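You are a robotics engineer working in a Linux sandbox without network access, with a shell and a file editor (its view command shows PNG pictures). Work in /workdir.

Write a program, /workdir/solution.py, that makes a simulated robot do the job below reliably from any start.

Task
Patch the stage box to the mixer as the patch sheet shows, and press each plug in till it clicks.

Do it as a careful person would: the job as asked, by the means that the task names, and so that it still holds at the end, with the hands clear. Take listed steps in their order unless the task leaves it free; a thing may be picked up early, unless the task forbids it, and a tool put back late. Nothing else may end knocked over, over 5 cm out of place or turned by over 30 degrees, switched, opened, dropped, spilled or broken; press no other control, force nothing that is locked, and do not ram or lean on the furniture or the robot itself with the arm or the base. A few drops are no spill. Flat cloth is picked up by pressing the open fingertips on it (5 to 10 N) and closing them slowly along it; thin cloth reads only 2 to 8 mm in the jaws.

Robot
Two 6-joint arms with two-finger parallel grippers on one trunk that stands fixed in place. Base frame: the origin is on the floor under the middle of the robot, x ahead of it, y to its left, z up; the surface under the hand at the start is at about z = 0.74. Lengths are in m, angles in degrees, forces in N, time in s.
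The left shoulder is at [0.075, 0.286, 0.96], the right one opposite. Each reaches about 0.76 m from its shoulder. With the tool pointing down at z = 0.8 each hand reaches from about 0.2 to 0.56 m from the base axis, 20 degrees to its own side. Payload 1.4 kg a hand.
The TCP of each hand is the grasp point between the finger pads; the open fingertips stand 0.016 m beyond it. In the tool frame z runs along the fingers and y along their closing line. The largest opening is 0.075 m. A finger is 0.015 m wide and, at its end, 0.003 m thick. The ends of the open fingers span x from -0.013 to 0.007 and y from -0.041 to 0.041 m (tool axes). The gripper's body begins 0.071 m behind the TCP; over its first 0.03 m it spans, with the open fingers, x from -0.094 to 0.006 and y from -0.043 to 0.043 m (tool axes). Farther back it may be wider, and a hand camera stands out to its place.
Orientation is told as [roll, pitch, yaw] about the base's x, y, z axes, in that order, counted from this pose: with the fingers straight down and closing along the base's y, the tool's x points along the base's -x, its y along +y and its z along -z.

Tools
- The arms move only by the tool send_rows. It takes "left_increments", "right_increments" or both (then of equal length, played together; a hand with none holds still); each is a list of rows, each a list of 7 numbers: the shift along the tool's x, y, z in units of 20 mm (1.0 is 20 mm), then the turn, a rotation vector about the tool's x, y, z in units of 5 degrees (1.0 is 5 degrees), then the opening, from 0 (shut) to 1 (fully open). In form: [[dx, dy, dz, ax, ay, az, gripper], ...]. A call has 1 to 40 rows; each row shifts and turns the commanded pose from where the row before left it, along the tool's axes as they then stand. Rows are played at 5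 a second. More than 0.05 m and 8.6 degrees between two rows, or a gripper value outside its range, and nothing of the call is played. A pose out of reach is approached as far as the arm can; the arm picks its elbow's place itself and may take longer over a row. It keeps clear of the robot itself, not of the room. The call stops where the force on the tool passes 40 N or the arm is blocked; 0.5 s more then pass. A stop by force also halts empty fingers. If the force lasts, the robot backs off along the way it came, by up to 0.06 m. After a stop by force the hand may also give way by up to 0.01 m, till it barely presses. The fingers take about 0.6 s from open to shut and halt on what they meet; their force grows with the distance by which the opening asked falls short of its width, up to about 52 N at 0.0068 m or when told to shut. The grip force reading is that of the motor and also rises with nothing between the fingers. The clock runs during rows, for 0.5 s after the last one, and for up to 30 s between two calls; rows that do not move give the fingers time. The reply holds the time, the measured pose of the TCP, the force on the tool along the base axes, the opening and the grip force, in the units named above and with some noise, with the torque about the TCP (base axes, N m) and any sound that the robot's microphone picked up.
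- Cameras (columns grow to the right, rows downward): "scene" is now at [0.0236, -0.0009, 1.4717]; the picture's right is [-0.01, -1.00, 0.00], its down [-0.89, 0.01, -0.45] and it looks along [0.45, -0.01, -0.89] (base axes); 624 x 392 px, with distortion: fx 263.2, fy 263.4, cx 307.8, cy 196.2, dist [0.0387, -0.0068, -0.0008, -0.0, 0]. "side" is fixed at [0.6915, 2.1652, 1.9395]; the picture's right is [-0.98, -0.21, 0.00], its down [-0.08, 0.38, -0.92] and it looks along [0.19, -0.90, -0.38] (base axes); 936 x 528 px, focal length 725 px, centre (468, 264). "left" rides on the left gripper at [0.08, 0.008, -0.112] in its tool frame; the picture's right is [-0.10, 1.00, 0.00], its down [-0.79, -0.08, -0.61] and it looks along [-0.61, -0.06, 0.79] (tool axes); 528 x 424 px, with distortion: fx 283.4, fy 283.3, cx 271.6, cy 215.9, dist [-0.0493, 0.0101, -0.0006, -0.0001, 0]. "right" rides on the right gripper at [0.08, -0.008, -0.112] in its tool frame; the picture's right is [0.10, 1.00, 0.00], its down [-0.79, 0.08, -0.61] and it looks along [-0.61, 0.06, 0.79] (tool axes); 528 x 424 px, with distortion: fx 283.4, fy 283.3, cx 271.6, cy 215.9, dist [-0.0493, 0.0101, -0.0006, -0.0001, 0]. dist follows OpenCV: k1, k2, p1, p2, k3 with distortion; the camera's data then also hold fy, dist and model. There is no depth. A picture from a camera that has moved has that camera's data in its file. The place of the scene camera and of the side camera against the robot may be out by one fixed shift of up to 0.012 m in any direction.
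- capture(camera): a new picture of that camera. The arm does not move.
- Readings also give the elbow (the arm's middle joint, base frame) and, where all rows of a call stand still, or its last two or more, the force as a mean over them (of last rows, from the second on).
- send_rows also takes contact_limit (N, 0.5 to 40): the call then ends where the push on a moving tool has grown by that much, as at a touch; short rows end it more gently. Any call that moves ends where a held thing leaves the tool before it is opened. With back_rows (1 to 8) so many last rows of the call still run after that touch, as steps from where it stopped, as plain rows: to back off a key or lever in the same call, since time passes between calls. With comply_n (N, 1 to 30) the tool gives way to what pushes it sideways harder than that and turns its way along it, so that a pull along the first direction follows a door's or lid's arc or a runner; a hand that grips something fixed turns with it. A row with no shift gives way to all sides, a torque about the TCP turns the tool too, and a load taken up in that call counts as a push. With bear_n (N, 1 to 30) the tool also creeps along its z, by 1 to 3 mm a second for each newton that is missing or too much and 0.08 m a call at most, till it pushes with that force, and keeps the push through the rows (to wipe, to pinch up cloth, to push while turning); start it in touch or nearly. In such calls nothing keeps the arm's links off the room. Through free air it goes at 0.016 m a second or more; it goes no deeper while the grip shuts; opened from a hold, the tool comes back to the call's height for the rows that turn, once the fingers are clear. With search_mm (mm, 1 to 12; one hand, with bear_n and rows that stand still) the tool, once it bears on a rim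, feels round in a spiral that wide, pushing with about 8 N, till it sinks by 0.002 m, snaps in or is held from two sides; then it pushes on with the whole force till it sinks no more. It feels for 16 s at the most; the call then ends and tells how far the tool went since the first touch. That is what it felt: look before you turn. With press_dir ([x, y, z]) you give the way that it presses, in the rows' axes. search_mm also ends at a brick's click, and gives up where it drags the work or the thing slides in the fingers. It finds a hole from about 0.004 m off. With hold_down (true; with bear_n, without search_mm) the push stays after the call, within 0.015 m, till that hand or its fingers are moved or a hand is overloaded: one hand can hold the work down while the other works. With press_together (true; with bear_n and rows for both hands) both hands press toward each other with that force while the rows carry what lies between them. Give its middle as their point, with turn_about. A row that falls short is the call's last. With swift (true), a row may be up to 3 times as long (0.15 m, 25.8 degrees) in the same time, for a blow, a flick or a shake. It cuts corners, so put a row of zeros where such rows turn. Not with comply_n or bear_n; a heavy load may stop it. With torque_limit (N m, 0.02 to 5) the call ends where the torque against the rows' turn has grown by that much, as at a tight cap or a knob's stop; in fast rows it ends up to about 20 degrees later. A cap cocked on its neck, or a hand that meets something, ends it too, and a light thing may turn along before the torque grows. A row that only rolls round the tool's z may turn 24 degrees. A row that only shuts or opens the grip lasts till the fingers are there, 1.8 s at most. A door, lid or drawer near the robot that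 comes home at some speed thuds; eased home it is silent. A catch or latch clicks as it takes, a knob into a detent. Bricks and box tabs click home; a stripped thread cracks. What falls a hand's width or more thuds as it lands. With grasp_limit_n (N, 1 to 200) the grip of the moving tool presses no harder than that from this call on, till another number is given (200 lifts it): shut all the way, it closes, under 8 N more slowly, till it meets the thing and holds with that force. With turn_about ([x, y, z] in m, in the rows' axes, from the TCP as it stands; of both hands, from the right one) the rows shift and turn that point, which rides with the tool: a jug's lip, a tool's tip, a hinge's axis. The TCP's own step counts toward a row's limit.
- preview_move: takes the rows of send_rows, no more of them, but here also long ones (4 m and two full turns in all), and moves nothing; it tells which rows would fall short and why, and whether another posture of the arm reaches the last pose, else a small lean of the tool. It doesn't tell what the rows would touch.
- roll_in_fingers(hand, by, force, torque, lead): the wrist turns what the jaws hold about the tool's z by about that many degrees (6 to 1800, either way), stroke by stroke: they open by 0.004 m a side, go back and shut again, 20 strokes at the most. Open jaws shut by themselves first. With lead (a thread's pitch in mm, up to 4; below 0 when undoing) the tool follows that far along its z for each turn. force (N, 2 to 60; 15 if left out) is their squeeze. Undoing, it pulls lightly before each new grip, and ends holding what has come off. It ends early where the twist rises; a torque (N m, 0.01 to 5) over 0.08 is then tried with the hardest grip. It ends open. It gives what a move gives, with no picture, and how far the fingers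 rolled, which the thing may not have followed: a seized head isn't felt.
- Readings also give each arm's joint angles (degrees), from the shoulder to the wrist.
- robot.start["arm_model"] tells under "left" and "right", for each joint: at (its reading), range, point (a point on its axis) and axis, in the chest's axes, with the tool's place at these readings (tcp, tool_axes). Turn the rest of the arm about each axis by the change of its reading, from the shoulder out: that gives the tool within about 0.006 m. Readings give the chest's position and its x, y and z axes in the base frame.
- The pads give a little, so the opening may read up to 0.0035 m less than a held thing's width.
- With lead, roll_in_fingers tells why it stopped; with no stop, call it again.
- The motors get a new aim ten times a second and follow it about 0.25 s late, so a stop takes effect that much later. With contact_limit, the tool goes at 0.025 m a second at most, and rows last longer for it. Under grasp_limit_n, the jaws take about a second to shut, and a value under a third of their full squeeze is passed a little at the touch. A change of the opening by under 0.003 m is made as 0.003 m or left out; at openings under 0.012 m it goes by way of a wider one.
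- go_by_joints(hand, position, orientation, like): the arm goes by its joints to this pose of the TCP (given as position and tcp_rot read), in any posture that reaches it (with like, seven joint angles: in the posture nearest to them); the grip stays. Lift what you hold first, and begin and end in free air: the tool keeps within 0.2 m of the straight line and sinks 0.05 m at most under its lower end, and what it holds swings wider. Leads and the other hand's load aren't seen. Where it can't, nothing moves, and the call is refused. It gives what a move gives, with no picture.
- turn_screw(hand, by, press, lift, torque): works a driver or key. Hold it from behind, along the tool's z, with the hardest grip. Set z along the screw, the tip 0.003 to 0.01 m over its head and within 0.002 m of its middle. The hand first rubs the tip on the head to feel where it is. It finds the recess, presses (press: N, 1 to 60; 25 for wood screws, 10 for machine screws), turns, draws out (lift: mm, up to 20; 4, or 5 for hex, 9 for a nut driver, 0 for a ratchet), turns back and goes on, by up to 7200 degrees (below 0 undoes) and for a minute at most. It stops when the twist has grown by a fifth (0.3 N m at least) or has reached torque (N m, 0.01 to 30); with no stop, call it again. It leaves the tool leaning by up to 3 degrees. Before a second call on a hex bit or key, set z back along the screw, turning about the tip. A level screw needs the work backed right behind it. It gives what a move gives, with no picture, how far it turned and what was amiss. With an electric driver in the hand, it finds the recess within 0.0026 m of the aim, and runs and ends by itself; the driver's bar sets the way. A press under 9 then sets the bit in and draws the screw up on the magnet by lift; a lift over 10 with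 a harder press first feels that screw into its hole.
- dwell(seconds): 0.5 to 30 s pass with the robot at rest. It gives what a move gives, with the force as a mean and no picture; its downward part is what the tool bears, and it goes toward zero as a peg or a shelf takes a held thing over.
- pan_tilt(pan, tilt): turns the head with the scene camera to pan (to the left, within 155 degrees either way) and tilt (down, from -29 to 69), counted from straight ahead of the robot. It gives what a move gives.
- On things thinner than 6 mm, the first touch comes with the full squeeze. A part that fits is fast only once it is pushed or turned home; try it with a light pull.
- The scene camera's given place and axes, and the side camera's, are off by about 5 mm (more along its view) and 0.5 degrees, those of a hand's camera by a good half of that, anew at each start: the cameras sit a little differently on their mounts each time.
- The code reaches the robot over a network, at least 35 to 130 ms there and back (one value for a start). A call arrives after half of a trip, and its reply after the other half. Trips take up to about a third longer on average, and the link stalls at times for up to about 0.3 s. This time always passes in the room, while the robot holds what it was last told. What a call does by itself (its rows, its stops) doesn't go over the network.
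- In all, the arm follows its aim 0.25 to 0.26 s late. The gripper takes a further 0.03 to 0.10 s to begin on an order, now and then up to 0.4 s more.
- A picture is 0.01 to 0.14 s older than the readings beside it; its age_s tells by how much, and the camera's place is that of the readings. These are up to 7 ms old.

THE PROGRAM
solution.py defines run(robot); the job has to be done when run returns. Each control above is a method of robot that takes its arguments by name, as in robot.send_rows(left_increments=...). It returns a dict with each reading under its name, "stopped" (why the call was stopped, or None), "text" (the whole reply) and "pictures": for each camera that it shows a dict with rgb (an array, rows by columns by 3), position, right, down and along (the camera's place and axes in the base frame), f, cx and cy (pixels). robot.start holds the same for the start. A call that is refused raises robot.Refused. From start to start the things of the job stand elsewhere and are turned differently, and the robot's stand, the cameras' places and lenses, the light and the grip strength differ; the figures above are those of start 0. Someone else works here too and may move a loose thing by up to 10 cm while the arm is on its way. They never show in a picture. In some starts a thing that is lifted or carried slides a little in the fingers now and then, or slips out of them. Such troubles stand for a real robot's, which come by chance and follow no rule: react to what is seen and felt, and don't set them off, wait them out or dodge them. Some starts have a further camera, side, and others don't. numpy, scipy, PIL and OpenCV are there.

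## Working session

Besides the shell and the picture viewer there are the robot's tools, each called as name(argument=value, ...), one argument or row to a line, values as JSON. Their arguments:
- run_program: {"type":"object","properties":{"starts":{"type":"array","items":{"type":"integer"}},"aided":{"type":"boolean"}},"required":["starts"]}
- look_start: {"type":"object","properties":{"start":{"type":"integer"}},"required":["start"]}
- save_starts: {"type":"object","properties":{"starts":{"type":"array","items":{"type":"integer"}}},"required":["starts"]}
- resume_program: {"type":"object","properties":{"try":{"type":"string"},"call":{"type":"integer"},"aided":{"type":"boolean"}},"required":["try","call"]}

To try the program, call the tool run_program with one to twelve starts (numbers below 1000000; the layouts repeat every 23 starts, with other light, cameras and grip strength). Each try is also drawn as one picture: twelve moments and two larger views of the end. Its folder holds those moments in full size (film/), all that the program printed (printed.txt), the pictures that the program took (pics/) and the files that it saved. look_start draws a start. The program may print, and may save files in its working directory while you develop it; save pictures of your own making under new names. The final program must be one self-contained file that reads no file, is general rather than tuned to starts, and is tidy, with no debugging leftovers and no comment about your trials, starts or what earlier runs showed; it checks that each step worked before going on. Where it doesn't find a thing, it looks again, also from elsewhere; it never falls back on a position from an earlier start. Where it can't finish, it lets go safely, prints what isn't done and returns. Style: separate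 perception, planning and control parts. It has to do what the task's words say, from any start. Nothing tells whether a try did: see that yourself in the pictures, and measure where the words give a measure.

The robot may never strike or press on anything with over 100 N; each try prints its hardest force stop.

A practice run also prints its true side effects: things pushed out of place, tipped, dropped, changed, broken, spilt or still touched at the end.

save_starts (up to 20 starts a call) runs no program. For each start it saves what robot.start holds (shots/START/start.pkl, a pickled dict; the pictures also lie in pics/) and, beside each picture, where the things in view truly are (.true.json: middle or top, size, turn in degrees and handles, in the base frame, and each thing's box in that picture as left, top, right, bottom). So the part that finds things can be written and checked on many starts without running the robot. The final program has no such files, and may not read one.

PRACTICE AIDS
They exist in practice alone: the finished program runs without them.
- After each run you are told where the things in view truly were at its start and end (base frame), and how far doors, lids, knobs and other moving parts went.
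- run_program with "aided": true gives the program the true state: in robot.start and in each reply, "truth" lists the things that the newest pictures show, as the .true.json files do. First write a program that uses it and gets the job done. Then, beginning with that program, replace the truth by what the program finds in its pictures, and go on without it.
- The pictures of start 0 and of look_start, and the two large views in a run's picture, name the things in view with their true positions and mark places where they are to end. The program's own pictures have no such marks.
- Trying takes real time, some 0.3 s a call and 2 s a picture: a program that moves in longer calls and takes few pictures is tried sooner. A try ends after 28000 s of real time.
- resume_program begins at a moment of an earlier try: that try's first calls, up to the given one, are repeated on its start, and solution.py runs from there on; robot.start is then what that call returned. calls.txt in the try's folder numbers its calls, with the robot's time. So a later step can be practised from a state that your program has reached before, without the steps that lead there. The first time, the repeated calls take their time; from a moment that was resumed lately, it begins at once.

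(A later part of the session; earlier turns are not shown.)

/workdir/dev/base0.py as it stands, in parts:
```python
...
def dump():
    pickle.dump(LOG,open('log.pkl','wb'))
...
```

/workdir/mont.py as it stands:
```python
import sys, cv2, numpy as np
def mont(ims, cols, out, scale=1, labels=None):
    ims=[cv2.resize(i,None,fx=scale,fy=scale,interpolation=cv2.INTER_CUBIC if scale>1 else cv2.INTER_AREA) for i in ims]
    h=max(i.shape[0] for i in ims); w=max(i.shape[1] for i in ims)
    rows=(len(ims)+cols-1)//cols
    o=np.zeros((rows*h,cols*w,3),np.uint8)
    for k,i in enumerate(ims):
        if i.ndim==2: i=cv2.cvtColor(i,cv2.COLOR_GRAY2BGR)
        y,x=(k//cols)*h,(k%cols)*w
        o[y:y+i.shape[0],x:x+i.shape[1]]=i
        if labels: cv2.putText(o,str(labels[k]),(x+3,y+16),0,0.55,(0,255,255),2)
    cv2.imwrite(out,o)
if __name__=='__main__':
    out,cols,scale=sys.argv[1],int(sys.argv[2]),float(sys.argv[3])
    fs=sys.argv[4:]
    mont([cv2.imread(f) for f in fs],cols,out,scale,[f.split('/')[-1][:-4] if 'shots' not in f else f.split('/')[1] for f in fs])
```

run_program(
  starts=[7,13],
  aided=true,
)

```text
start 7: the program ran to its end; ended at 73 s after 66 calls; force stops 0; side effects: none; picture: runs/006_start7/film.png
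truly, at the start (base frame, m): red lead middle [0.586, -0.505, 0.744]; red female plug middle [0.456, -0.442, 0.75], turned 78.0 degrees; red male plug middle [0.441, -0.49, 0.75], turned -87.0 degrees; blue lead middle [0.561, 0.015, 0.744]; blue female plug middle [0.419, 0.042, 0.75], turned -87.0 degrees; blue male plug middle [0.416, -0.008, 0.75], turned 72.0 degrees; yellow lead middle [0.446, 0.349, 0.744]; yellow female plug middle [0.303, 0.324, 0.75], turned 92.0 degrees; yellow male plug middle [0.319, 0.277, 0.75], turned -62.0 degrees; green lead middle [0.474, -0.405, 0.744]; green female plug middle [0.348, -0.399, 0.75], turned 86.0 degrees; green male plug middle [0.333, -0.446, 0.75], turned -108.0 degrees; orange lead middle [0.485, 0.087, 0.744]; orange female plug middle [0.369, 0.153, 0.75], turned 69.0 degrees; orange male plug middle [0.339, 0.113, 0.75], turned -140.0 degrees; six channel mixer middle [0.385, -0.177, 0.77], turned -89.0 degrees
truly, at the end (base frame, m): red lead middle [0.586, -0.505, 0.744]; red female plug middle [0.456, -0.442, 0.75], turned 78.0 degrees; red male plug middle [0.441, -0.49, 0.75], turned -87.0 degrees; blue lead middle [0.561, 0.015, 0.744]; blue female plug middle [0.419, 0.042, 0.75], turned -87.0 degrees; blue male plug middle [0.416, -0.008, 0.75], turned 72.0 degrees; yellow lead middle [0.446, 0.349, 0.744]; yellow female plug middle [0.303, 0.324, 0.75], turned 92.0 degrees; yellow male plug middle [0.319, 0.277, 0.75], turned -62.0 degrees; green lead middle [0.474, -0.405, 0.744]; green female plug middle [0.348, -0.399, 0.75], turned 86.0 degrees; green male plug middle [0.333, -0.446, 0.75], turned -108.0 degrees; orange lead middle [0.485, 0.087, 0.744]; orange female plug middle [0.369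, 0.153, 0.75], turned 69.0 degrees; orange male plug middle [0.339, 0.113, 0.75], turned -140.0 degrees; six channel mixer middle [0.385, -0.177, 0.77], turned -89.0 degrees
 -7.1 -33.8 -10.2] err mm [-0.8 -0.1  4.1] deg [-0.4 -0.5 -0.2] F [-4.9, 8.3, -1.7] w 0.0 44.6 stop None [] {}
 left t43.2 cmd [ 0.3352 -0.2094  0.9069] [-12.8 -30.9   3.7] err mm [ 1.1 -0.9  2.7] deg [-0.3 -0.1 -0.1] F [-4.7, 12.8, -2.8] w 0.0 44.3 stop None [] {}
 left t45.3 cmd [ 0.4043 -0.1133  0.9062] [ 13.  -25.3 -47.5] err mm [-2.7 -0.1 -0.8] deg [ 0.3 -0.   0. ] F [7.5, -12.6, 1.7] w 0.0 44.6 stop None [] {}
 left t47.4 cmd [ 0.343  -0.1334  0.9061] [-13.9 -32.8   6.9] err mm [ 0.9  1.2 -5.1] deg [ 0.3  0.4 -0.1] F [-1.4, 6.1, -1.7] w 0.0 44.7 stop None [] {}
 left t49.6 cmd [ 0.3965 -0.1066  0.9113] [-10.  -30.5 -51. ] err mm [ 0.2 -1.8  2.4] deg [-0.3 -0.2  0.4] F [-4.5, 5.1, -1.2] w 0.0 44.5 stop None [] {}
 left t51.2 cmd [ 0.395  -0.1289  0.9012] [  2.5 -30.7 -33.5] err mm [0.7 0.5 3.6] deg [-0.5 -0.  -0.1] F [-4.6, 8.0, -1.4] w 0.0 44.5 stop None [] {}
 left t52.8 cmd [ 0.3425 -0.1168  0.9299] [  9.6 -23.4 -53.9] err mm [-0.1 -0.6 -1.5] deg [0.2 0.  0.4] F [7.3, -10.6, 2.2] w 0.0 44.2 stop None [] {}
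 left t54.4 cmd [ 0.4367 -0.0382  0.922 ] [-12.9 -25.6 -58.1] err mm [ 1.7 -0.8  1.3] deg [-0.  -0.6  0.3] F [-9.3, 4.9, -3.4] w 0.0 44.4 stop None [] {}
 left t56.5 cmd [ 0.3789 -0.1012  0.909 ] [ -3.1 -22.4 -19.7] err mm [ 1.5 -0.7  2.6] deg [-0.6 -0.5  0.1] F [-5.2, 8.4, -2.6] w 0.0 44.4 stop None [] {}
 left t58.3 cmd [ 0.3268 -0.1458  0.9034] [ -4.8 -32.7   0.6] err mm [-0.2  1.6 -3.6] deg [-0.   0.3 -0.2] F [-3.8, 10.2, -3.2] w 0.0 44.3 stop None [] {}
 left t60.2 cmd [ 0.3587 -0.0972  0.9471] [ -7.8 -15.1 -30.6] err mm [-0.8  0.1  1.1] deg [-0.1 -0.3  0.1] F [4.1, -6.2, 1.6] w 0.0 44.7 stop None [] {}
 left t62.0 cmd [ 0.4459 -0.0776  0.9113] [-11.6 -27.4 -58.3] err mm [-0.4 -0.5 -0.3] deg [ 0.2 -0.   0.1] F [-11.3, 9.7, -3.3] w 0.0 44.4 stop None [] {}
 left t63.1 cmd [ 0.4459 -0.0776  0.9513] [-11.6 -27.4 -58.3] err mm [ 1.5 -0.  -2.5] deg [-0.1 -0.3  0.1] F [-4.8, 3.4, 0.3] w 0.0 44.5 stop None [] {}
 left t66.9 cmd [0.4  0.4  0.95] [  0. -20.   0.] err mm [-1.1 -2.3 -1.4] deg [-0.3  0.1 -0.1] F [-3.1, -2.6, -1.8] w 0.0 44.6 stop None [] {}
 left t69.5 cmd [0.5  0.45 0.9 ] [  0. -85.  10.] err mm [ 1.8 -3.1  2. ] deg [ 0.1  0.  -0.3] F [0.0, 0.0, 3.0] w 0.0 44.5 stop None [] {}
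(array([ -23.4661,   56.1425,  139.1372, -100.1391,   76.5861,   -1.1956]), np.float64(-12.139116417246205))
 left t72.6 cmd [0.5  0.45 0.79] [  0. -85.  10.] err mm [ 1.4 -1.9 57.2] deg [-0.1  0.7 -0.3] F [-3.2, -1.5, 5.4] w 0.0 44.0 stop None [] {}
     resync

start 13: the program ran to its end; ended at 69 s after 66 calls; force stops 0; side effects: none; picture: runs/006_start13/film.png
truly, at the start (base frame, m): red lead middle [0.494, -0.458, 0.744]; red female plug middle [0.368, -0.389, 0.75], turned 66.0 degrees; red male plug middle [0.35, -0.435, 0.75], turned -87.0 degrees; blue lead middle [0.442, 0.15, 0.744]; blue female plug middle [0.299, 0.173, 0.75], turned -84.0 degrees; blue male plug middle [0.298, 0.123, 0.75], turned 74.0 degrees; yellow lead middle [0.521, 0.445, 0.744]; yellow female plug middle [0.382, 0.408, 0.75], turned 98.0 degrees; yellow male plug middle [0.401, 0.362, 0.75], turned -57.0 degrees; green lead middle [0.495, -0.264, 0.744]; green female plug middle [0.35, -0.261, 0.75], turned -76.0 degrees; green male plug middle [0.356, -0.31, 0.75], turned -64.0 degrees; orange lead middle [0.478, 0.229, 0.744]; orange female plug middle [0.343, 0.28, 0.75], turned 62.0 degrees; orange male plug middle [0.332, 0.231, 0.75], turned -93.0 degrees; six channel mixer middle [0.324, -0.069, 0.77], turned -90.0 degrees
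truly, at the end (base frame, m): red lead middle [0.494, -0.458, 0.744]; red female plug middle [0.368, -0.389, 0.75], turned 66.0 degrees; red male plug middle [0.35, -0.435, 0.75], turned -87.0 degrees; blue lead middle [0.442, 0.15, 0.744]; blue female plug middle [0.299, 0.173, 0.75], turned -84.0 degrees; blue male plug middle [0.298, 0.123, 0.75], turned 74.0 degrees; yellow lead middle [0.521, 0.445, 0.744]; yellow female plug middle [0.382, 0.408, 0.75], turned 98.0 degrees; yellow male plug middle [0.401, 0.362, 0.75], turned -57.0 degrees; green lead middle [0.495, -0.264, 0.744]; green female plug middle [0.35, -0.261, 0.75], turned -76.0 degrees; green male plug middle [0.356, -0.31, 0.75], turned -64.0 degrees; orange lead middle [0.478, 0.229, 0.744]; orange female plug middle [0.343, 0.28, 0.75], turned 62.0 degrees; orange male plug middle [0.332, 0.231, 0.75], turned -93.0 degrees; marking tape roll middle [0.8, 0.56, 0.752], turned -20.0 degrees
[  0.6 -16.5 -17.7] err mm [-1.2 -1.8 -3.4] deg [ 0.1  0.5 -0. ] F [-0.4, 0.5, -2.5] w 0.0 34.2 stop None [] {}
 left t40.3 cmd [ 0.3445 -0.0182  0.8755] [  7.7 -13.4 -34.9] err mm [ 0.7 -1.3  4.2] deg [-0.5  0.   0.3] F [-0.5, -0.2, 2.0] w 0.0 34.3 stop None [] {}
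 left t41.8 cmd [ 0.3791 -0.0175  0.8891] [-14.2  -8.2 -16. ] err mm [-1.6 -0.5  2.1] deg [ 0.1 -0.3 -0. ] F [4.7, -3.0, -0.4] w 0.0 33.4 stop None [] {}
 left t43.5 cmd [ 0.3302 -0.0896  0.9041] [  1.9 -11.7 -45.4] err mm [-0.4 -1.2  2.9] deg [-0.9 -0.1  0.3] F [3.4, -6.3, 0.9] w 0.0 34.2 stop None [] {}
 left t45.3 cmd [ 0.4316 -0.0421  0.8611] [  3.1 -17.7 -44.8] err mm [-0.6 -0.9  1.7] deg [ 0.1 -0.4 -0. ] F [8.1, -7.5, 1.0] w 0.0 33.8 stop None [] {}
 left t47.2 cmd [ 0.3714 -0.08    0.863 ] [-12.2   1.   -8.2] err mm [ 1.5 -0.3  1.5] deg [-0.2 -0.4 -0.1] F [2.6, -2.1, 0.6] w 0.0 34.0 stop None [] {}
 left t49.1 cmd [ 0.3128 -0.0353  0.9139] [-10.1 -33.6   5.4] err mm [ 0.6  0.3 -1.2] deg [-0.1  0.3 -0.1] F [2.5, -6.1, 1.2] w 0.0 34.1 stop None [] {}
 left t50.7 cmd [ 0.3944 -0.0828  0.881 ] [ 10.1 -31.6 -17. ] err mm [-2.4 -2.3  1.6] deg [-0.1 -0.1 -0.1] F [-4.8, 9.6, -1.0] w 0.0 33.8 stop None [] {}
 left t52.2 cmd [ 0.31   -0.0801  0.9206] [  9.2 -19.   -9.8] err mm [ 0.6  2.1 -0.1] deg [ 0.3 -0.4 -0.1] F [3.9, -6.3, 2.3] w 0.0 33.8 stop None [] {}
 left t54.5 cmd [ 0.4111 -0.0063  0.9398] [ -6.8 -17.8 -56.3] err mm [-0.7  0.2  1. ] deg [-0.1 -0.3  0.1] F [-10.3, 6.8, -3.8] w 0.0 34.0 stop None [] {}
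 left t56.8 cmd [ 0.3754 -0.1058  0.8893] [  6.3 -22.  -12.5] err mm [0.1 0.  2.4] deg [-0.3 -0.3 -0. ] F [-6.0, 10.7, -2.6] w 0.0 33.7 stop None [] {}
 left t58.0 cmd [ 0.337  -0.0855  0.8759] [  1.  -25.5  -9.3] err mm [ 0.3 -1.1 -1.4] deg [-0.1  0.1 -0.3] F [5.4, -9.2, -0.4] w 0.0 33.6 stop None [] {}
 left t59.1 cmd [ 0.337  -0.0855  0.9159] [  1.  -25.5  -9.3] err mm [-0.6  1.2 -4.2] deg [ 0.4  0.5 -0.3] F [0.3, -0.7, -1.2] w 0.0 33.8 stop None [] {}
 left t63.1 cmd [0.4  0.4  0.95] [  0. -20.   0.] err mm [-0.1 -0.4 -0.6] deg [ 0.2 -0.3 -0. ] F [-5.9, -3.6, -3.1] w 0.0 33.8 stop None [] {}
 left t65.8 cmd [0.5  0.45 0.9 ] [  0. -85.  10.] err mm [ 1.9 -0.5  2.4] deg [ 0.2 -0.2 -0.4] F [0.5, -0.4, 3.8] w 0.0 33.5 stop None [] {}
(array([ -23.4661,   56.1425,  139.1372, -100.1391,   76.5861,   -1.1956]), np.float64(-12.139116417246205))
 left t68.9 cmd [0.5  0.45 0.79] [  0. -85.  10.] err mm [-3.4 -2.  45.7] deg [-1.3  3.4 -0.4] F [-0.6, 0.6, 1.7] w 0.0 34.3 stop None [] {}
     resync
```

```bash
cd /workdir; python3 mont.py v/a.png 5 0.75 $(ls runs/006_start13/pics/*{right,left}.png | grep -v 000_ | sort | head -20)
```

```text
(no output)
```

View /workdir/v/a.png

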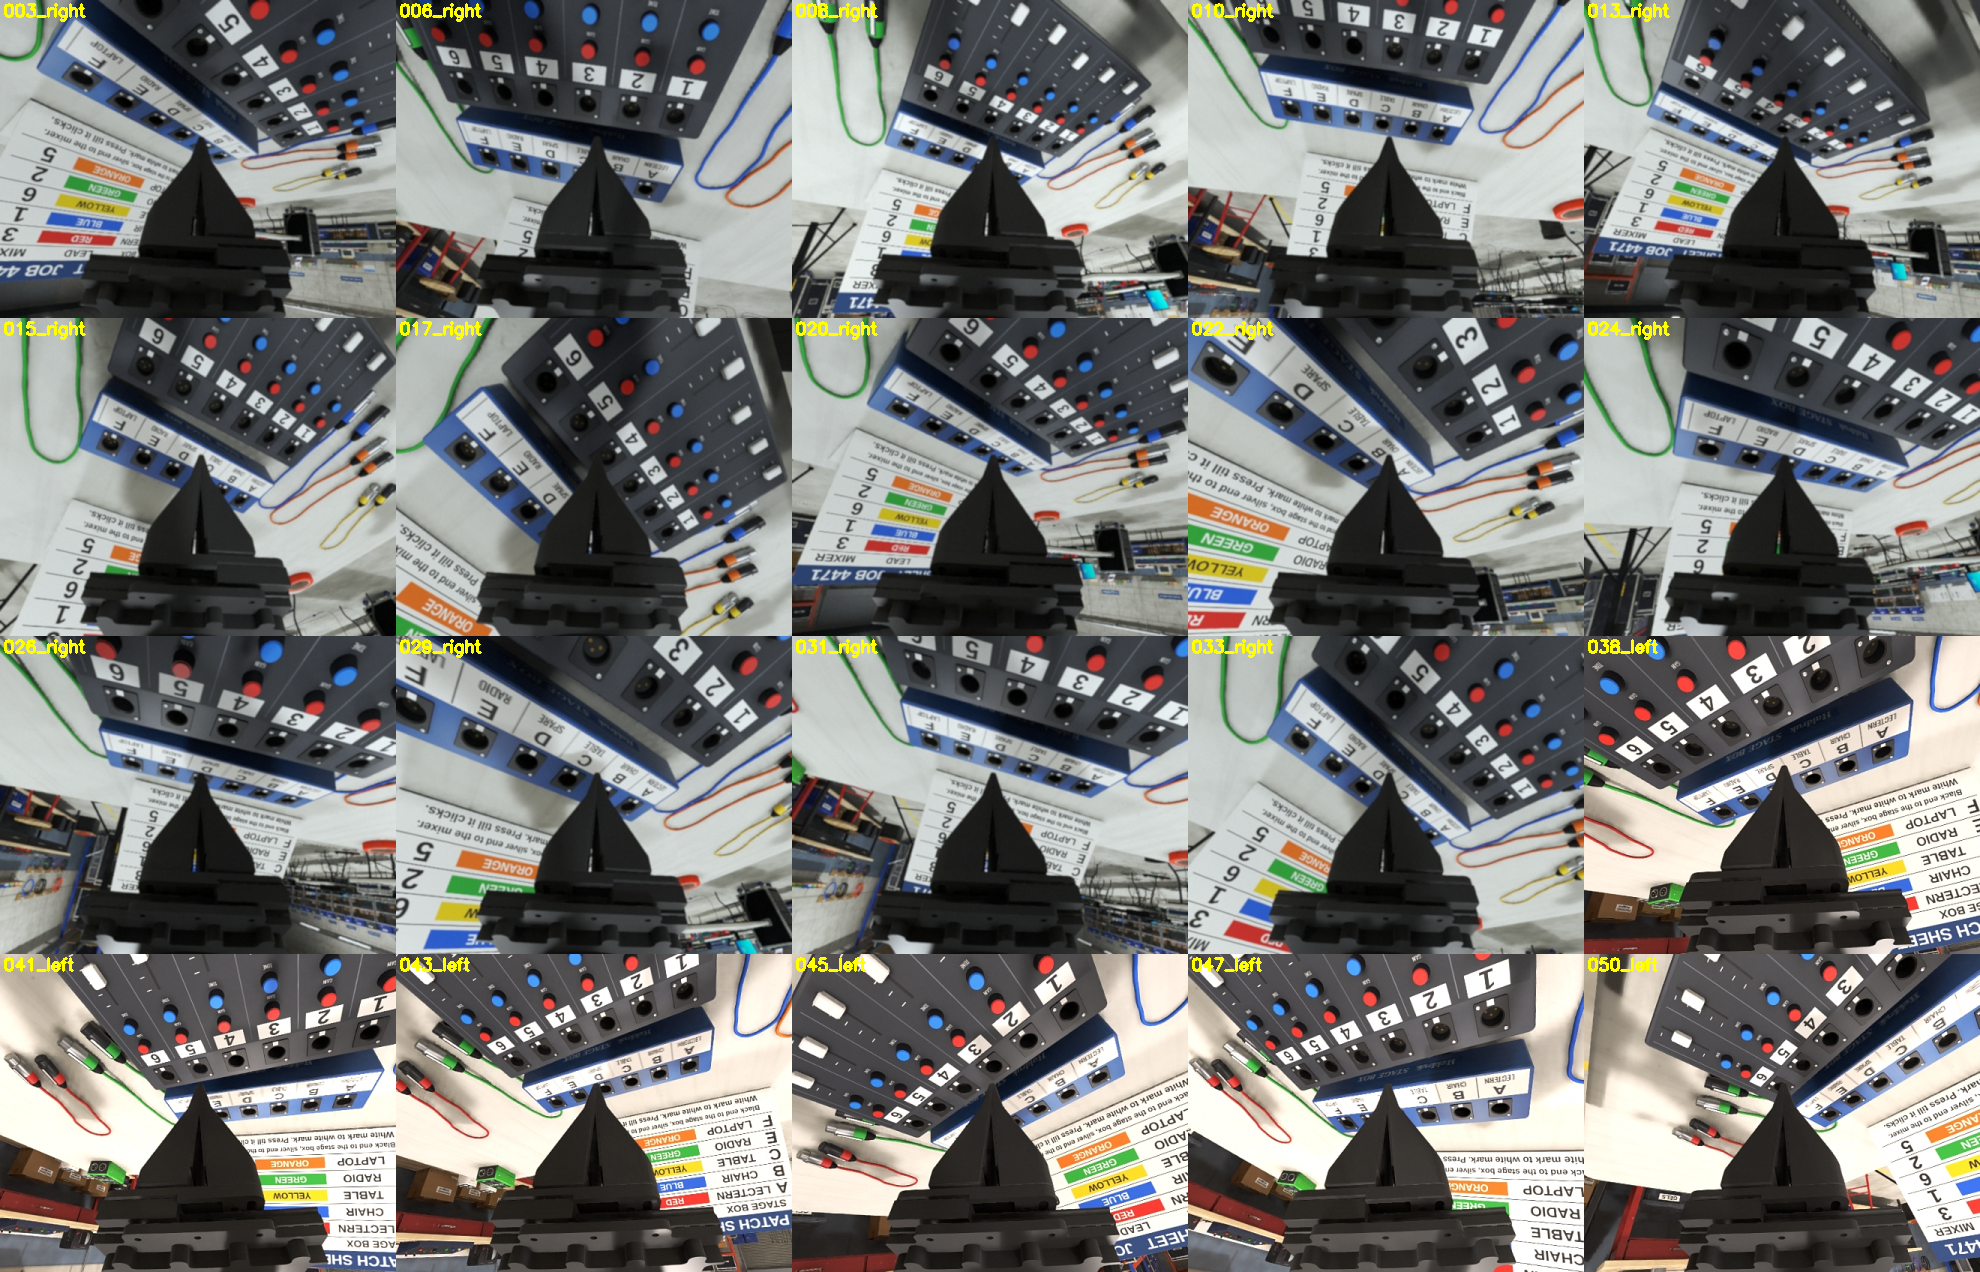

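```bash
cd /workdir; cat > dev/util.py <<'E'
import numpy as np, cv2, pickle, json, glob, sys
from scipy.spatial.transform import Rotation as Rot
sys.path.insert(0,'/workdir')
from mont import mont
np.set_printoptions(precision=4,suppress=True,linewidth=200)
def loadpic(f):
    d=json.load(open(f[:-4]+'.json')); d={k:(np.array(v) if isinstance(v,list) else v) for k,v in d.items()}
    d['rgb']=cv2.imread(f)[...,::-1].copy(); d['file']=f; return d
def camT(p):
    T=np.eye(4);R=np.c_[p['right'],p['down'],p['along']];u,_,v=np.linalg.svd(R);T[:3,:3]=u@v;T[:3,3]=p['position'];return T
def projc(p,X):
    x=X[...,0]/X[...,2];y=X[...,1]/X[...,2];k1,k2,p1,p2,k3=p.get('dist',np.zeros(5));r2=x*x+y*y
    g=1+r2*(k1+r2*(k2+r2*k3))
    return np.stack([p['f']*(x*g+2*p1*x*y+p2*(r2+2*x*x))+p['cx'],p.get('fy',p['f'])*(y*g+p1*(r2+2*y*y)+2*p2*x*y)+p['cy']],-1)
def ap(T,X): return np.asarray(X)@T[:3,:3].T+T[:3,3]
def rect(p,Tco,xr,yr,z,res):
    xs=np.arange(xr[1],xr[0],-res);ys=np.arange(yr[1],yr[0],-res)
    X=np.stack(np.broadcast_arrays(xs[:,None],ys[None,:],z+0*xs[:,None]),-1)
    uv=projc(p,ap(Tco,X)).astype(np.float32)
    return cv2.remap(p['rgb'],uv[...,0],uv[...,1],cv2.INTER_CUBIC)[...,::-1].copy()
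E
cat > t2.py <<'E'
from dev.util import *
# manual correspondences in run 003 picture 005_right (2x zoom coordinates)
p=loadpic('runs/003_start0/pics/005_right.png')
o=[]
for f in ['runs/003_start0/pics/005_right.png','runs/003_start0/pics/046_right.png','runs/003_start0/pics/000_right.png','runs/003_start0/pics/012_right.png']:
    p=loadpic(f); im=rect(p,np.linalg.inv(camT(p)),(0.22,0.56),(-0.30,0.04),0.785,0.0004)
    o.append(im)
mont(o,2,'v/a.png')
E
python3 t2.py
```

```text
(no output)
```

View /workdir/v/a.png

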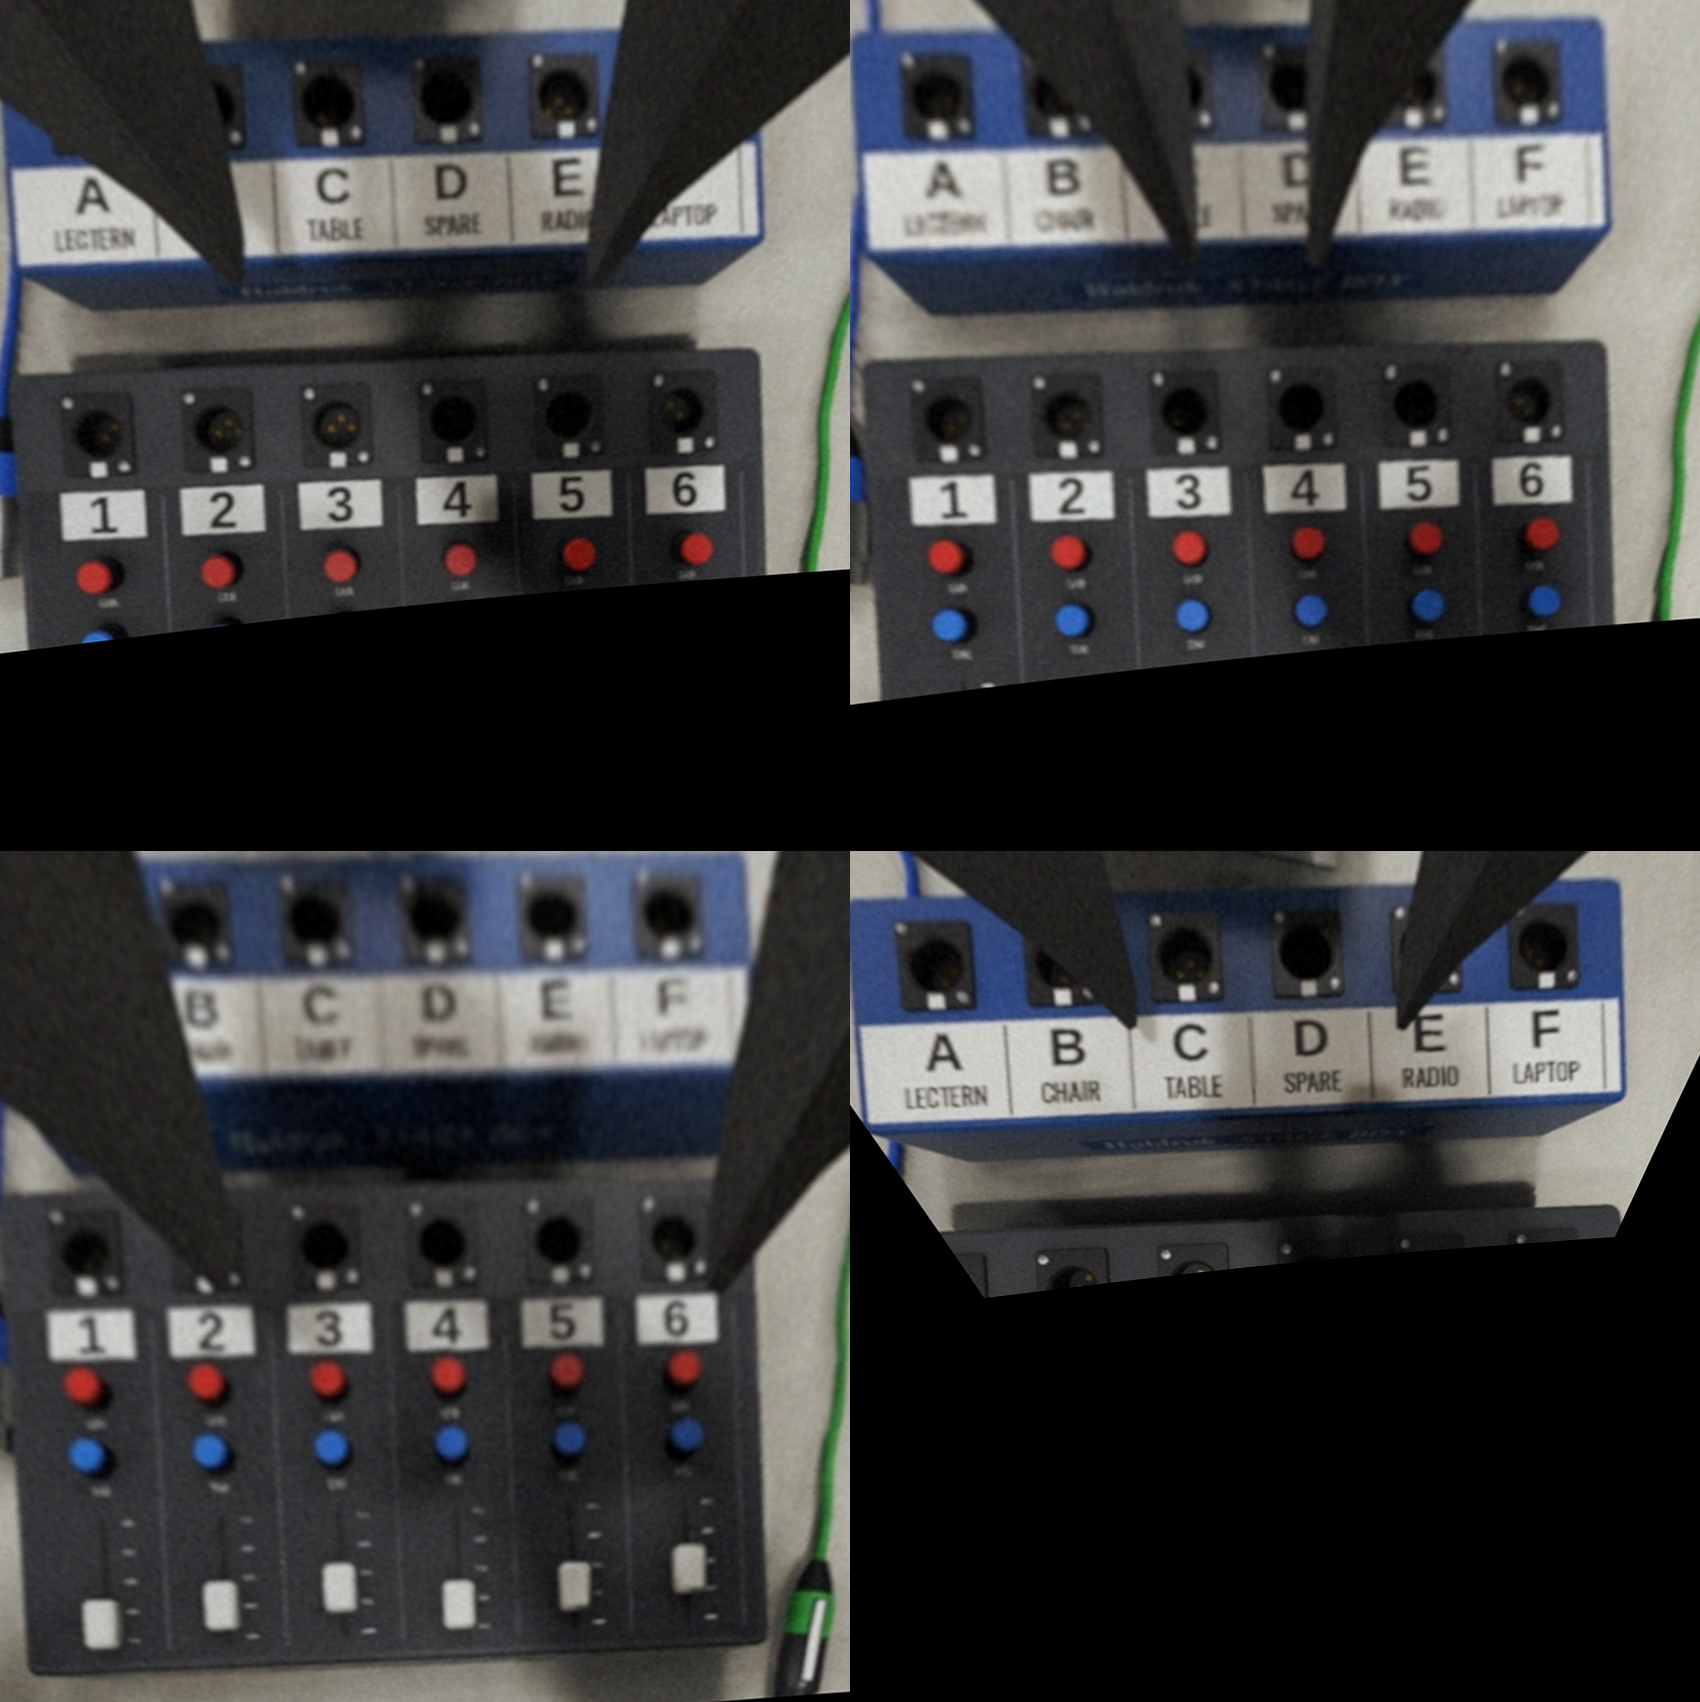

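```bash
cd /workdir; cat > dev/pan.py <<'E'
from dev.util import *
from scipy.optimize import least_squares
GEO=dict(pitch=44,mk_x=-13.8,mk_l=6,mk_w=6,mk_z=1,lab_x=-31.5,lab_l=17,lab_w=31,fl_l=32,fl_w=26.5,fl_z=1,fl_x=0,
         st_x=-38,st_l=36,st_w=278,red_x=-52,blue_x=-76,kn_r=6,kn_z=14,hole_r=9.2,hole_x=0,far=23,bpitch=44,bfar=23.5,bw=284,mw=284,scr_x=12,scr_y=9.5)
GRAY=[1/3,1/3,1/3]
def rect_e(cx,cy,l,w,z,ch,tag,step=3,sides='fblr',sign=1):
    o=[]
    for s in sides:
        if s in 'fb':
            n=max(1,int((w-2.5)/step)); d=1 if s=='f' else -1
            o+=[(cx+d*l/2,cy+t*(w-2.5),z,-d*sign,0,ch,tag) for t in (np.arange(n)+.5)/n-.5]
        else:
            n=max(1,int((l-2.5)/step)); d=1 if s=='l' else -1
            o+=[(cx+t*(l-2.5),cy+d*w/2,z,0,-d*sign,ch,tag) for t in (np.arange(n)+.5)/n-.5]
    return o
def circ_e(cx,cy,r,z,ch,tag,n=12,sign=1):
    return [(cx+r*np.cos(a),cy+r*np.sin(a),z,-sign*np.cos(a),-sign*np.sin(a),ch,tag) for a in np.arange(n)*2*np.pi/n]
def model(kind,g,g0=GEO):
    o=[]
    def R(cx,cy,l,w,z,ch,tag,l0,w0,**k):
        e=rect_e(0,0,l0,w0,z,ch,tag,**k)
        return [(cx+a[0]*l/l0,cy+a[1]*w/w0)+a[2:] for a in e]
    for i in range(6):
        y=(2.5-i)*g['pitch' if kind=='mixer' else 'bpitch']
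        o+=R(g['mk_x'],y,g['mk_l'],g['mk_w'],g['mk_z'],GRAY,'mark',6,6,step=1.7)
        o+=circ_e(g['hole_x'],y,g['hole_r'],g['fl_z'],[1,1,1],'hole',sign=-1)
        if kind=='mixer':
            o+=R(g['lab_x'],y,g['lab_l'],g['lab_w'],0,GRAY,'label',17,31)
            o+=circ_e(g['red_x'],y,g['kn_r'],g['kn_z'],[1,-.5,-.5],'knob')
            o+=circ_e(g['blue_x'],y,g['kn_r'],g['kn_z'],[-1,0,1],'knob')
        else:
            o+=R(g['fl_x'],y,g['fl_l'],g['fl_w'],g['fl_z'],[-1,0,1],'flange',32,26.5,sides='flr',sign=-1,step=5)
    if kind=='box':
        o+=R(g['st_x'],0,g['st_l'],g['st_w'],0,[.7,.3,0],'strip',36,278,step=4)
        o+=R(g['bfar']-20,0,40,g['bw'],0,[1,0,0],'rim',40,284,step=8,sides='flr',sign=-1)
    else:
        o+=R(g['far']-80,0,160,g['mw'],0,GRAY,'rim',160,284,step=8,sides='lr',sign=-1)
    P=np.array([a[:3] for a in o])/1000;N=np.array([[a[3],a[4],0] for a in o],float);C=np.array([a[5] for a in o],float)
    return P,N,C,np.array([a[6] for a in o])
def search(p,T,M,reach):
    P,N,C,_=M
    Xc=ap(T,P);uv=projc(p,Xc)
    t=projc(p,ap(T,P+1e-4*np.cross([0,0,1],N)))-uv; t/=np.linalg.norm(t,axis=1)[:,None]
    n=np.c_[t[:,1],-t[:,0]]; n*=np.sign(((projc(p,ap(T,P+1e-4*N))-uv)*n).sum(1))[:,None]
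    s=np.arange(-reach-1,reach+1.01,0.5)
    q=(uv[:,None]+n[:,None]*s[None,:,None]).astype(np.float32)
    if 'sm' not in p: p['sm']=cv2.GaussianBlur(p['rgb'].astype(np.float32),(0,0),0.7)
    v=(cv2.remap(p['sm'],q[...,0],q[...,1],cv2.INTER_CUBIC)*C[:,None]).sum(-1)
    g=v[:,2:]-v[:,:-2];s=s[1:-1]
    k=np.argmax((g*np.exp(-.5*(s/reach)**2))[:,1:-1],1)+1;i=np.arange(len(k))
    for _ in range(2): k=np.clip(k+(g[i,k+1]>g[i,k])-1*(g[i,k-1]>g[i,k]),1,len(s)-2)
    a,b,c=g[i,k-1],g[i,k],g[i,k+1]
    off=s[k]+0.5*np.clip(0.5*(a-c)/np.minimum(a-2*b+c,-1e-6),-1,1)
    H,W=p['rgb'].shape[:2]
    ok=(b>5)&(b>=a)&(b>=c)&(Xc[:,2]>0.02)&(uv[:,0]>reach+2)&(uv[:,0]<W-reach-3)&(uv[:,1]>reach+2)&(uv[:,1]<H-reach-3)&(np.hypot(*(Xc[:,:2]/Xc[:,2:]).T)<1.5)
    return uv+n*off[:,None],n,ok*np.minimum(1,b/25)
def se3(x):
    T=np.eye(4);T[:3,:3]=Rot.from_rotvec(x[3:6]).as_matrix();T[:3,3]=x[:3];return T
def fit(p,T,M,reaches=(8,5,3,2,2)):
    for reach in reaches:
        q,n,w=search(p,T,M,reach);k=w>0
        if k.sum()<20: return T,0,9
        f=lambda x:np.r_[(((projc(p,ap(T@se3(x),M[0][k]))-q[k])*n[k]).sum(1)-x[6])*w[k],x[:3]/0.02,x[3:6]/0.05]
        r=least_squares(f,np.zeros(7),loss='cauchy',f_scale=reach/6,x_scale=[1e-3]*3+[1e-2]*3+[1]);T=T@se3(r.x)
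    e=r.fun[:-6]/w[k]
    return T,(np.abs(e)<.6).sum(),np.median(np.abs(e))
def templ(kind,res):
    g=GEO;x1,x0=(22,-90) if kind=='mixer' else (22,-58)
    s=4;im=np.zeros((int((x1-x0)*s),284*s,3),np.uint8);im[:]=(60,60,66) if kind=='mixer' else (45,70,140)
    def R(cx,cy,l,w,c): cv2.rectangle(im,(int((142-cy-w/2)*s),int((x1-cx-l/2)*s)),(int((142-cy+w/2)*s),int((x1-cx+l/2)*s)),c,-1)
    def C(cx,cy,r,c): cv2.circle(im,(int((142-cy)*s),int((x1-cx)*s)),int(r*s),c,-1)
    if kind=='box': R(g['st_x'],0,g['st_l'],g['st_w'],(200,200,200))
    for i in range(6):
        y=(2.5-i)*44
        R(0,y,32,26,(45,45,45));C(0,y,9,(10,10,10));R(g['mk_x'],y,6,6,(200,)*3)
        if kind=='mixer': R(g['lab_x'],y,17,31,(200,)*3);R(g['lab_x'],y,11,8,(120,)*3)
        else: R(-31,y,13,10,(130,)*3);R(-47,y,7,22,(160,)*3)
    return cv2.resize(im,None,fx=1/s/res,fy=1/s/res,interpolation=cv2.INTER_AREA),x1
def draw(p,T,M,im=None,s=2):
    if im is None: im=cv2.resize(p['rgb'][...,::-1],None,fx=s,fy=s,interpolation=cv2.INTER_CUBIC)
    for u in projc(p,ap(T,M[0])):
        if np.abs(u).max()<2000: cv2.circle(im,tuple(int(x) for x in ((u+.5)*s-.5)*8),6,(0,255,0),-1,shift=3)
    return im
def coarse(p,kind,z=0.785):
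    res=2.0;t,x1=templ(kind,res);best=(-9,)
    Tc=np.linalg.inv(camT(p))
    for yaw in range(-9,10,3):
      for dz in (-0.012,0,0.012,0.024):
        Tw=se3(np.r_[0.45,-0.05,z+dz,0,0,np.radians(yaw)])
        im=rect(p,Tc@Tw,(-0.25,0.2),(-0.35,0.35),0,res/1000)[...,::-1]
        m=cv2.matchTemplate(im.astype(np.float32),t.astype(np.float32),cv2.TM_CCORR) if 0 else None
        def hp(a):
            a=a.astype(np.float32);a=np.dstack([a.min(2),a[...,2]-a[...,0]]);return a-cv2.GaussianBlur(a,(0,0),5)
        h=hp(im);h*=cv2.erode((im.max(2)>0).astype(np.uint8),np.ones((9,9)))[...,None];th=hp(t)
        m=cv2.matchTemplate(h,th,cv2.TM_CCORR)/(th**2).sum()
        _,v,_,l=cv2.minMaxLoc(m)
        if v>best[0]: best=(v,Tc@Tw@se3(np.r_[0.2-(l[1]-.5)*res/1000-x1/1000,0.35-(l[0]-.5)*res/1000-0.142,0,0,0,0]))
    return best
E
cat > t3.py <<'E'
from dev.pan import *
Ms={k:model(k,GEO) for k in('mixer','box')}
out=[];ims=[]
for run in('006_start7','006_start13'):
    for tag,c,r in pickle.load(open(f'runs/{run}/log.pkl','rb')):
        if 'reading' not in r: continue
        p=r['pictures'][c];im=None;res={}
        for k in Ms:
            v,T=coarse(p,k);T,n,e=fit(p,T,Ms[k]);im=draw(p,T,Ms[k],im,1);W=camT(p)@T
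            res[k]=(T,n,e)
            print(run,c,k,'%.2f'%v,n,'%.2f'%e,W[:3,3],Rot.from_matrix(W[:3,:3]).as_rotvec(degrees=True).round(1))
        out.append((run,c,p,r['reading'],res));ims.append(im)
pickle.dump(out,open('dev/views.pkl','wb'))
mont(ims[28:48],5,'v/a.png',0.8)
E
time python3 t3.py | head -60
```

```text
006_start7 right mixer 0.76 150 0.35 [ 0.4466 -0.1773  0.7939] [ 1.3 -2.4 -3. ]
006_start7 right box 0.50 283 0.33 [ 0.5717 -0.1816  0.7847] [ 1.3  3.3 -4.2]
006_start7 right mixer 1.01 211 0.25 [ 0.4454 -0.1766  0.8019] [ -0.8 -10.4  -3.3]
006_start7 right box 0.44 234 0.24 [ 0.5706 -0.183   0.7947] [-0.3  1.  -4.6]
006_start7 right mixer 0.95 241 0.42 [ 0.4467 -0.1831  0.7949] [-0.2 -5.5 -3.6]
006_start7 right box 0.45 252 0.20 [ 0.5704 -0.1887  0.7858] [-0.3  3.2 -5.5]
006_start7 right mixer 0.50 114 0.54 [ 0.4447 -0.1748  0.7928] [ 0.6  5.7 -3. ]
006_start7 right box 0.56 306 0.24 [ 0.57   -0.1805  0.7907] [ 0.2  1.7 -4.9]
006_start7 right mixer 0.73 202 0.57 [ 0.4456 -0.1851  0.7905] [ 0.8 -4.2 -3.5]
006_start7 right box 0.49 289 0.25 [ 0.5687 -0.1899  0.7823] [ 0.8  3.1 -5.2]
006_start7 right mixer 0.80 186 0.50 [ 0.447  -0.1793  0.7989] [-0.6 -3.3 -3.4]
006_start7 right box 0.40 242 0.25 [ 0.5718 -0.1851  0.7909] [-1.   3.  -5.1]
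006_start7 right mixer 0.95 194 0.49 [ 0.4483 -0.1801  0.7988] [-1.4 -1.8 -3.1]
006_start7 right box 0.45 160 0.33 [ 0.573  -0.185   0.7945] [-1.7  2.  -4.5]
006_start7 right mixer 0.77 165 0.47 [ 0.4449 -0.181   0.7984] [ 0.3 -3.3 -3.4]
006_start7 right box 0.58 298 0.27 [ 0.5706 -0.1827  0.7856] [ 1.1  3.6 -4.7]
006_start7 right mixer 0.41 83 0.42 [ 0.4488 -0.0418  0.7947] [ 0.6 -1.4 -3.2]
006_start7 right box 0.35 195 0.29 [ 0.5689 -0.1367  0.7905] [ 0.5  4.9 -4.4]
006_start7 right mixer 0.60 129 0.34 [ 0.4496 -0.1734  0.7954] [ 1.   4.  -3.4]
006_start7 right box 0.46 290 0.29 [ 0.5743 -0.1786  0.7897] [ 0.9  3.2 -4.8]
006_start7 right mixer 0.65 176 0.28 [ 0.4495 -0.1743  0.7923] [ 2.1  1.7 -2.6]
006_start7 right box 0.40 286 0.25 [ 0.5747 -0.1791  0.7895] [ 1.5  1.5 -4.6]
006_start7 right mixer 0.81 190 0.40 [ 0.4464 -0.1374  0.8012] [-1.6 -5.3 -3. ]
006_start7 right box 0.55 225 0.31 [ 0.5675 -0.1865  0.7973] [-1.1  3.1 -4.4]
006_start7 right mixer 0.46 89 0.35 [ 0.4501 -0.0852  0.7971] [ 0.3  1.6 -3.3]
006_start7 right box 0.48 196 0.27 [ 0.5699 -0.1794  0.7925] [ 0.5  3.  -4.4]
006_start7 right mixer 0.52 139 0.26 [ 0.4489 -0.1732  0.7921] [ 1.1  2.6 -3.2]
006_start7 right box 0.54 295 0.26 [ 0.5736 -0.1787  0.7908] [ 1.2  1.3 -4.5]
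006_start7 left mixer 0.97 202 0.52 [ 0.4488 -0.1796  0.7991] [-1.4 -6.4  1.2]
006_start7 left box 0.48 331 0.26 [ 0.575  -0.176   0.7919] [-1.3  1.4 -0.1]
006_start7 left mixer 0.71 182 0.49 [ 0.4473 -0.1767  0.8003] [-1.  -4.2  1. ]
006_start7 left box 0.48 234 0.27 [ 0.5724 -0.1749  0.7929] [-1.5  2.3 -0.8]
006_start7 left mixer 0.66 150 0.30 [ 0.4478 -0.1802  0.7947] [-1.2  1.8  1.2]
006_start7 left box 0.52 306 0.28 [ 0.5725 -0.1766  0.7926] [-1.5  1.5 -0.5]
006_start7 left mixer 0.82 188 0.57 [ 0.4472 -0.1795  0.7971] [-1.6 -5.4  0.9]
006_start7 left box 0.37 288 0.25 [ 0.573  -0.1754  0.7909] [-1.5  1.5 -0.4]
006_start7 left mixer 0.85 202 0.46 [ 0.4475 -0.1764  0.8012] [-0.8 -6.   1.5]
006_start7 left box 0.46 262 0.26 [ 0.573  -0.1737  0.7929] [-1.   1.8  0.1]
006_start7 left mixer 0.95 187 0.61 [ 0.4469 -0.1804  0.7988] [-1.5 -5.9  1.1]
006_start7 left box 0.44 305 0.21 [ 0.573  -0.1772  0.7922] [-1.3  1.2 -0.2]
006_start7 left mixer 0.80 181 0.54 [ 0.4464 -0.1747  0.8002] [-0.3 -5.   1.4]
006_start7 left box 0.58 299 0.26 [ 0.5706 -0.1725  0.7917] [-1.2  2.9 -0.5]
006_start7 left mixer 0.80 178 0.49 [ 0.4468 -0.1781  0.7983] [-0.6 -5.9  1.4]
006_start7 left box 0.50 289 0.24 [ 0.5718 -0.1755  0.7916] [-1.   1.5 -0.2]
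006_start7 left mixer 0.86 224 0.41 [ 0.4455 -0.1781  0.7988] [-1.1 -5.6  1.2]
006_start7 left box 0.53 318 0.25 [ 0.5695 -0.1747  0.7921] [-1.1  2.1 -0.1]
006_start7 left mixer 0.83 226 0.42 [ 0.4471 -0.1735  0.8012] [-0.4 -3.6  1.2]
006_start7 left box 0.71 309 0.23 [ 0.5717 -0.1733  0.7925] [-1.4  3.4 -0.4]
006_start7 left mixer 0.89 228 0.45 [ 0.4467 -0.1788  0.8   ] [-0.7 -6.7  1.6]
006_start7 left box 0.43 275 0.24 [ 0.5718 -0.1756  0.7926] [-1.   1.4  0.2]
006_start7 left mixer 0.88 191 0.63 [ 0.4475 -0.1795  0.7979] [-1.4 -5.6  1.4]
006_start7 left box 0.37 286 0.24 [ 0.5739 -0.1757  0.7923] [-1.3  1.   0.1]
006_start7 left mixer 0.94 253 0.40 [ 0.4474 -0.1771  0.8006] [-0.6 -6.9  1.7]
006_start7 left box 0.42 243 0.21 [ 0.5716 -0.1731  0.793 ] [-0.7  2.   0.7]
006_start7 left mixer 0.74 189 0.47 [ 0.4473 -0.1754  0.8002] [-0.8 -3.6  1.1]
006_start7 left box 0.66 292 0.24 [ 0.5721 -0.1742  0.7922] [-1.5  3.1 -0.7]
006_start13 right mixer 0.61 157 0.29 [ 0.3988 -0.0599  0.7988] [ 2.6 -6.5  0.5]
006_start13 right box 0.46 273 0.30 [ 0.5084 -0.0633  0.8007] [ 2.3 -1.4 -2.6]
006_start13 right mixer 0.70 206 0.37 [ 0.3929 -0.0604  0.7946] [  2.9 -10.6  -0.1]
006_start13 right box 0.39 247 0.21 [ 0.5027 -0.0643  0.7903] [ 2.8 -0.2 -3.1]/workdir/dev/util.py:19: RuntimeWarning: overflow encountered in cast
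  uv=projc(p,ap(Tco,X)).astype(np.float32)
Exception ignored on flushing sys.stdout:
BrokenPipeError: [Errno 32] Broken pipe

real	1m5.533s
user	1m3.582s
sys	0m1.626s
```

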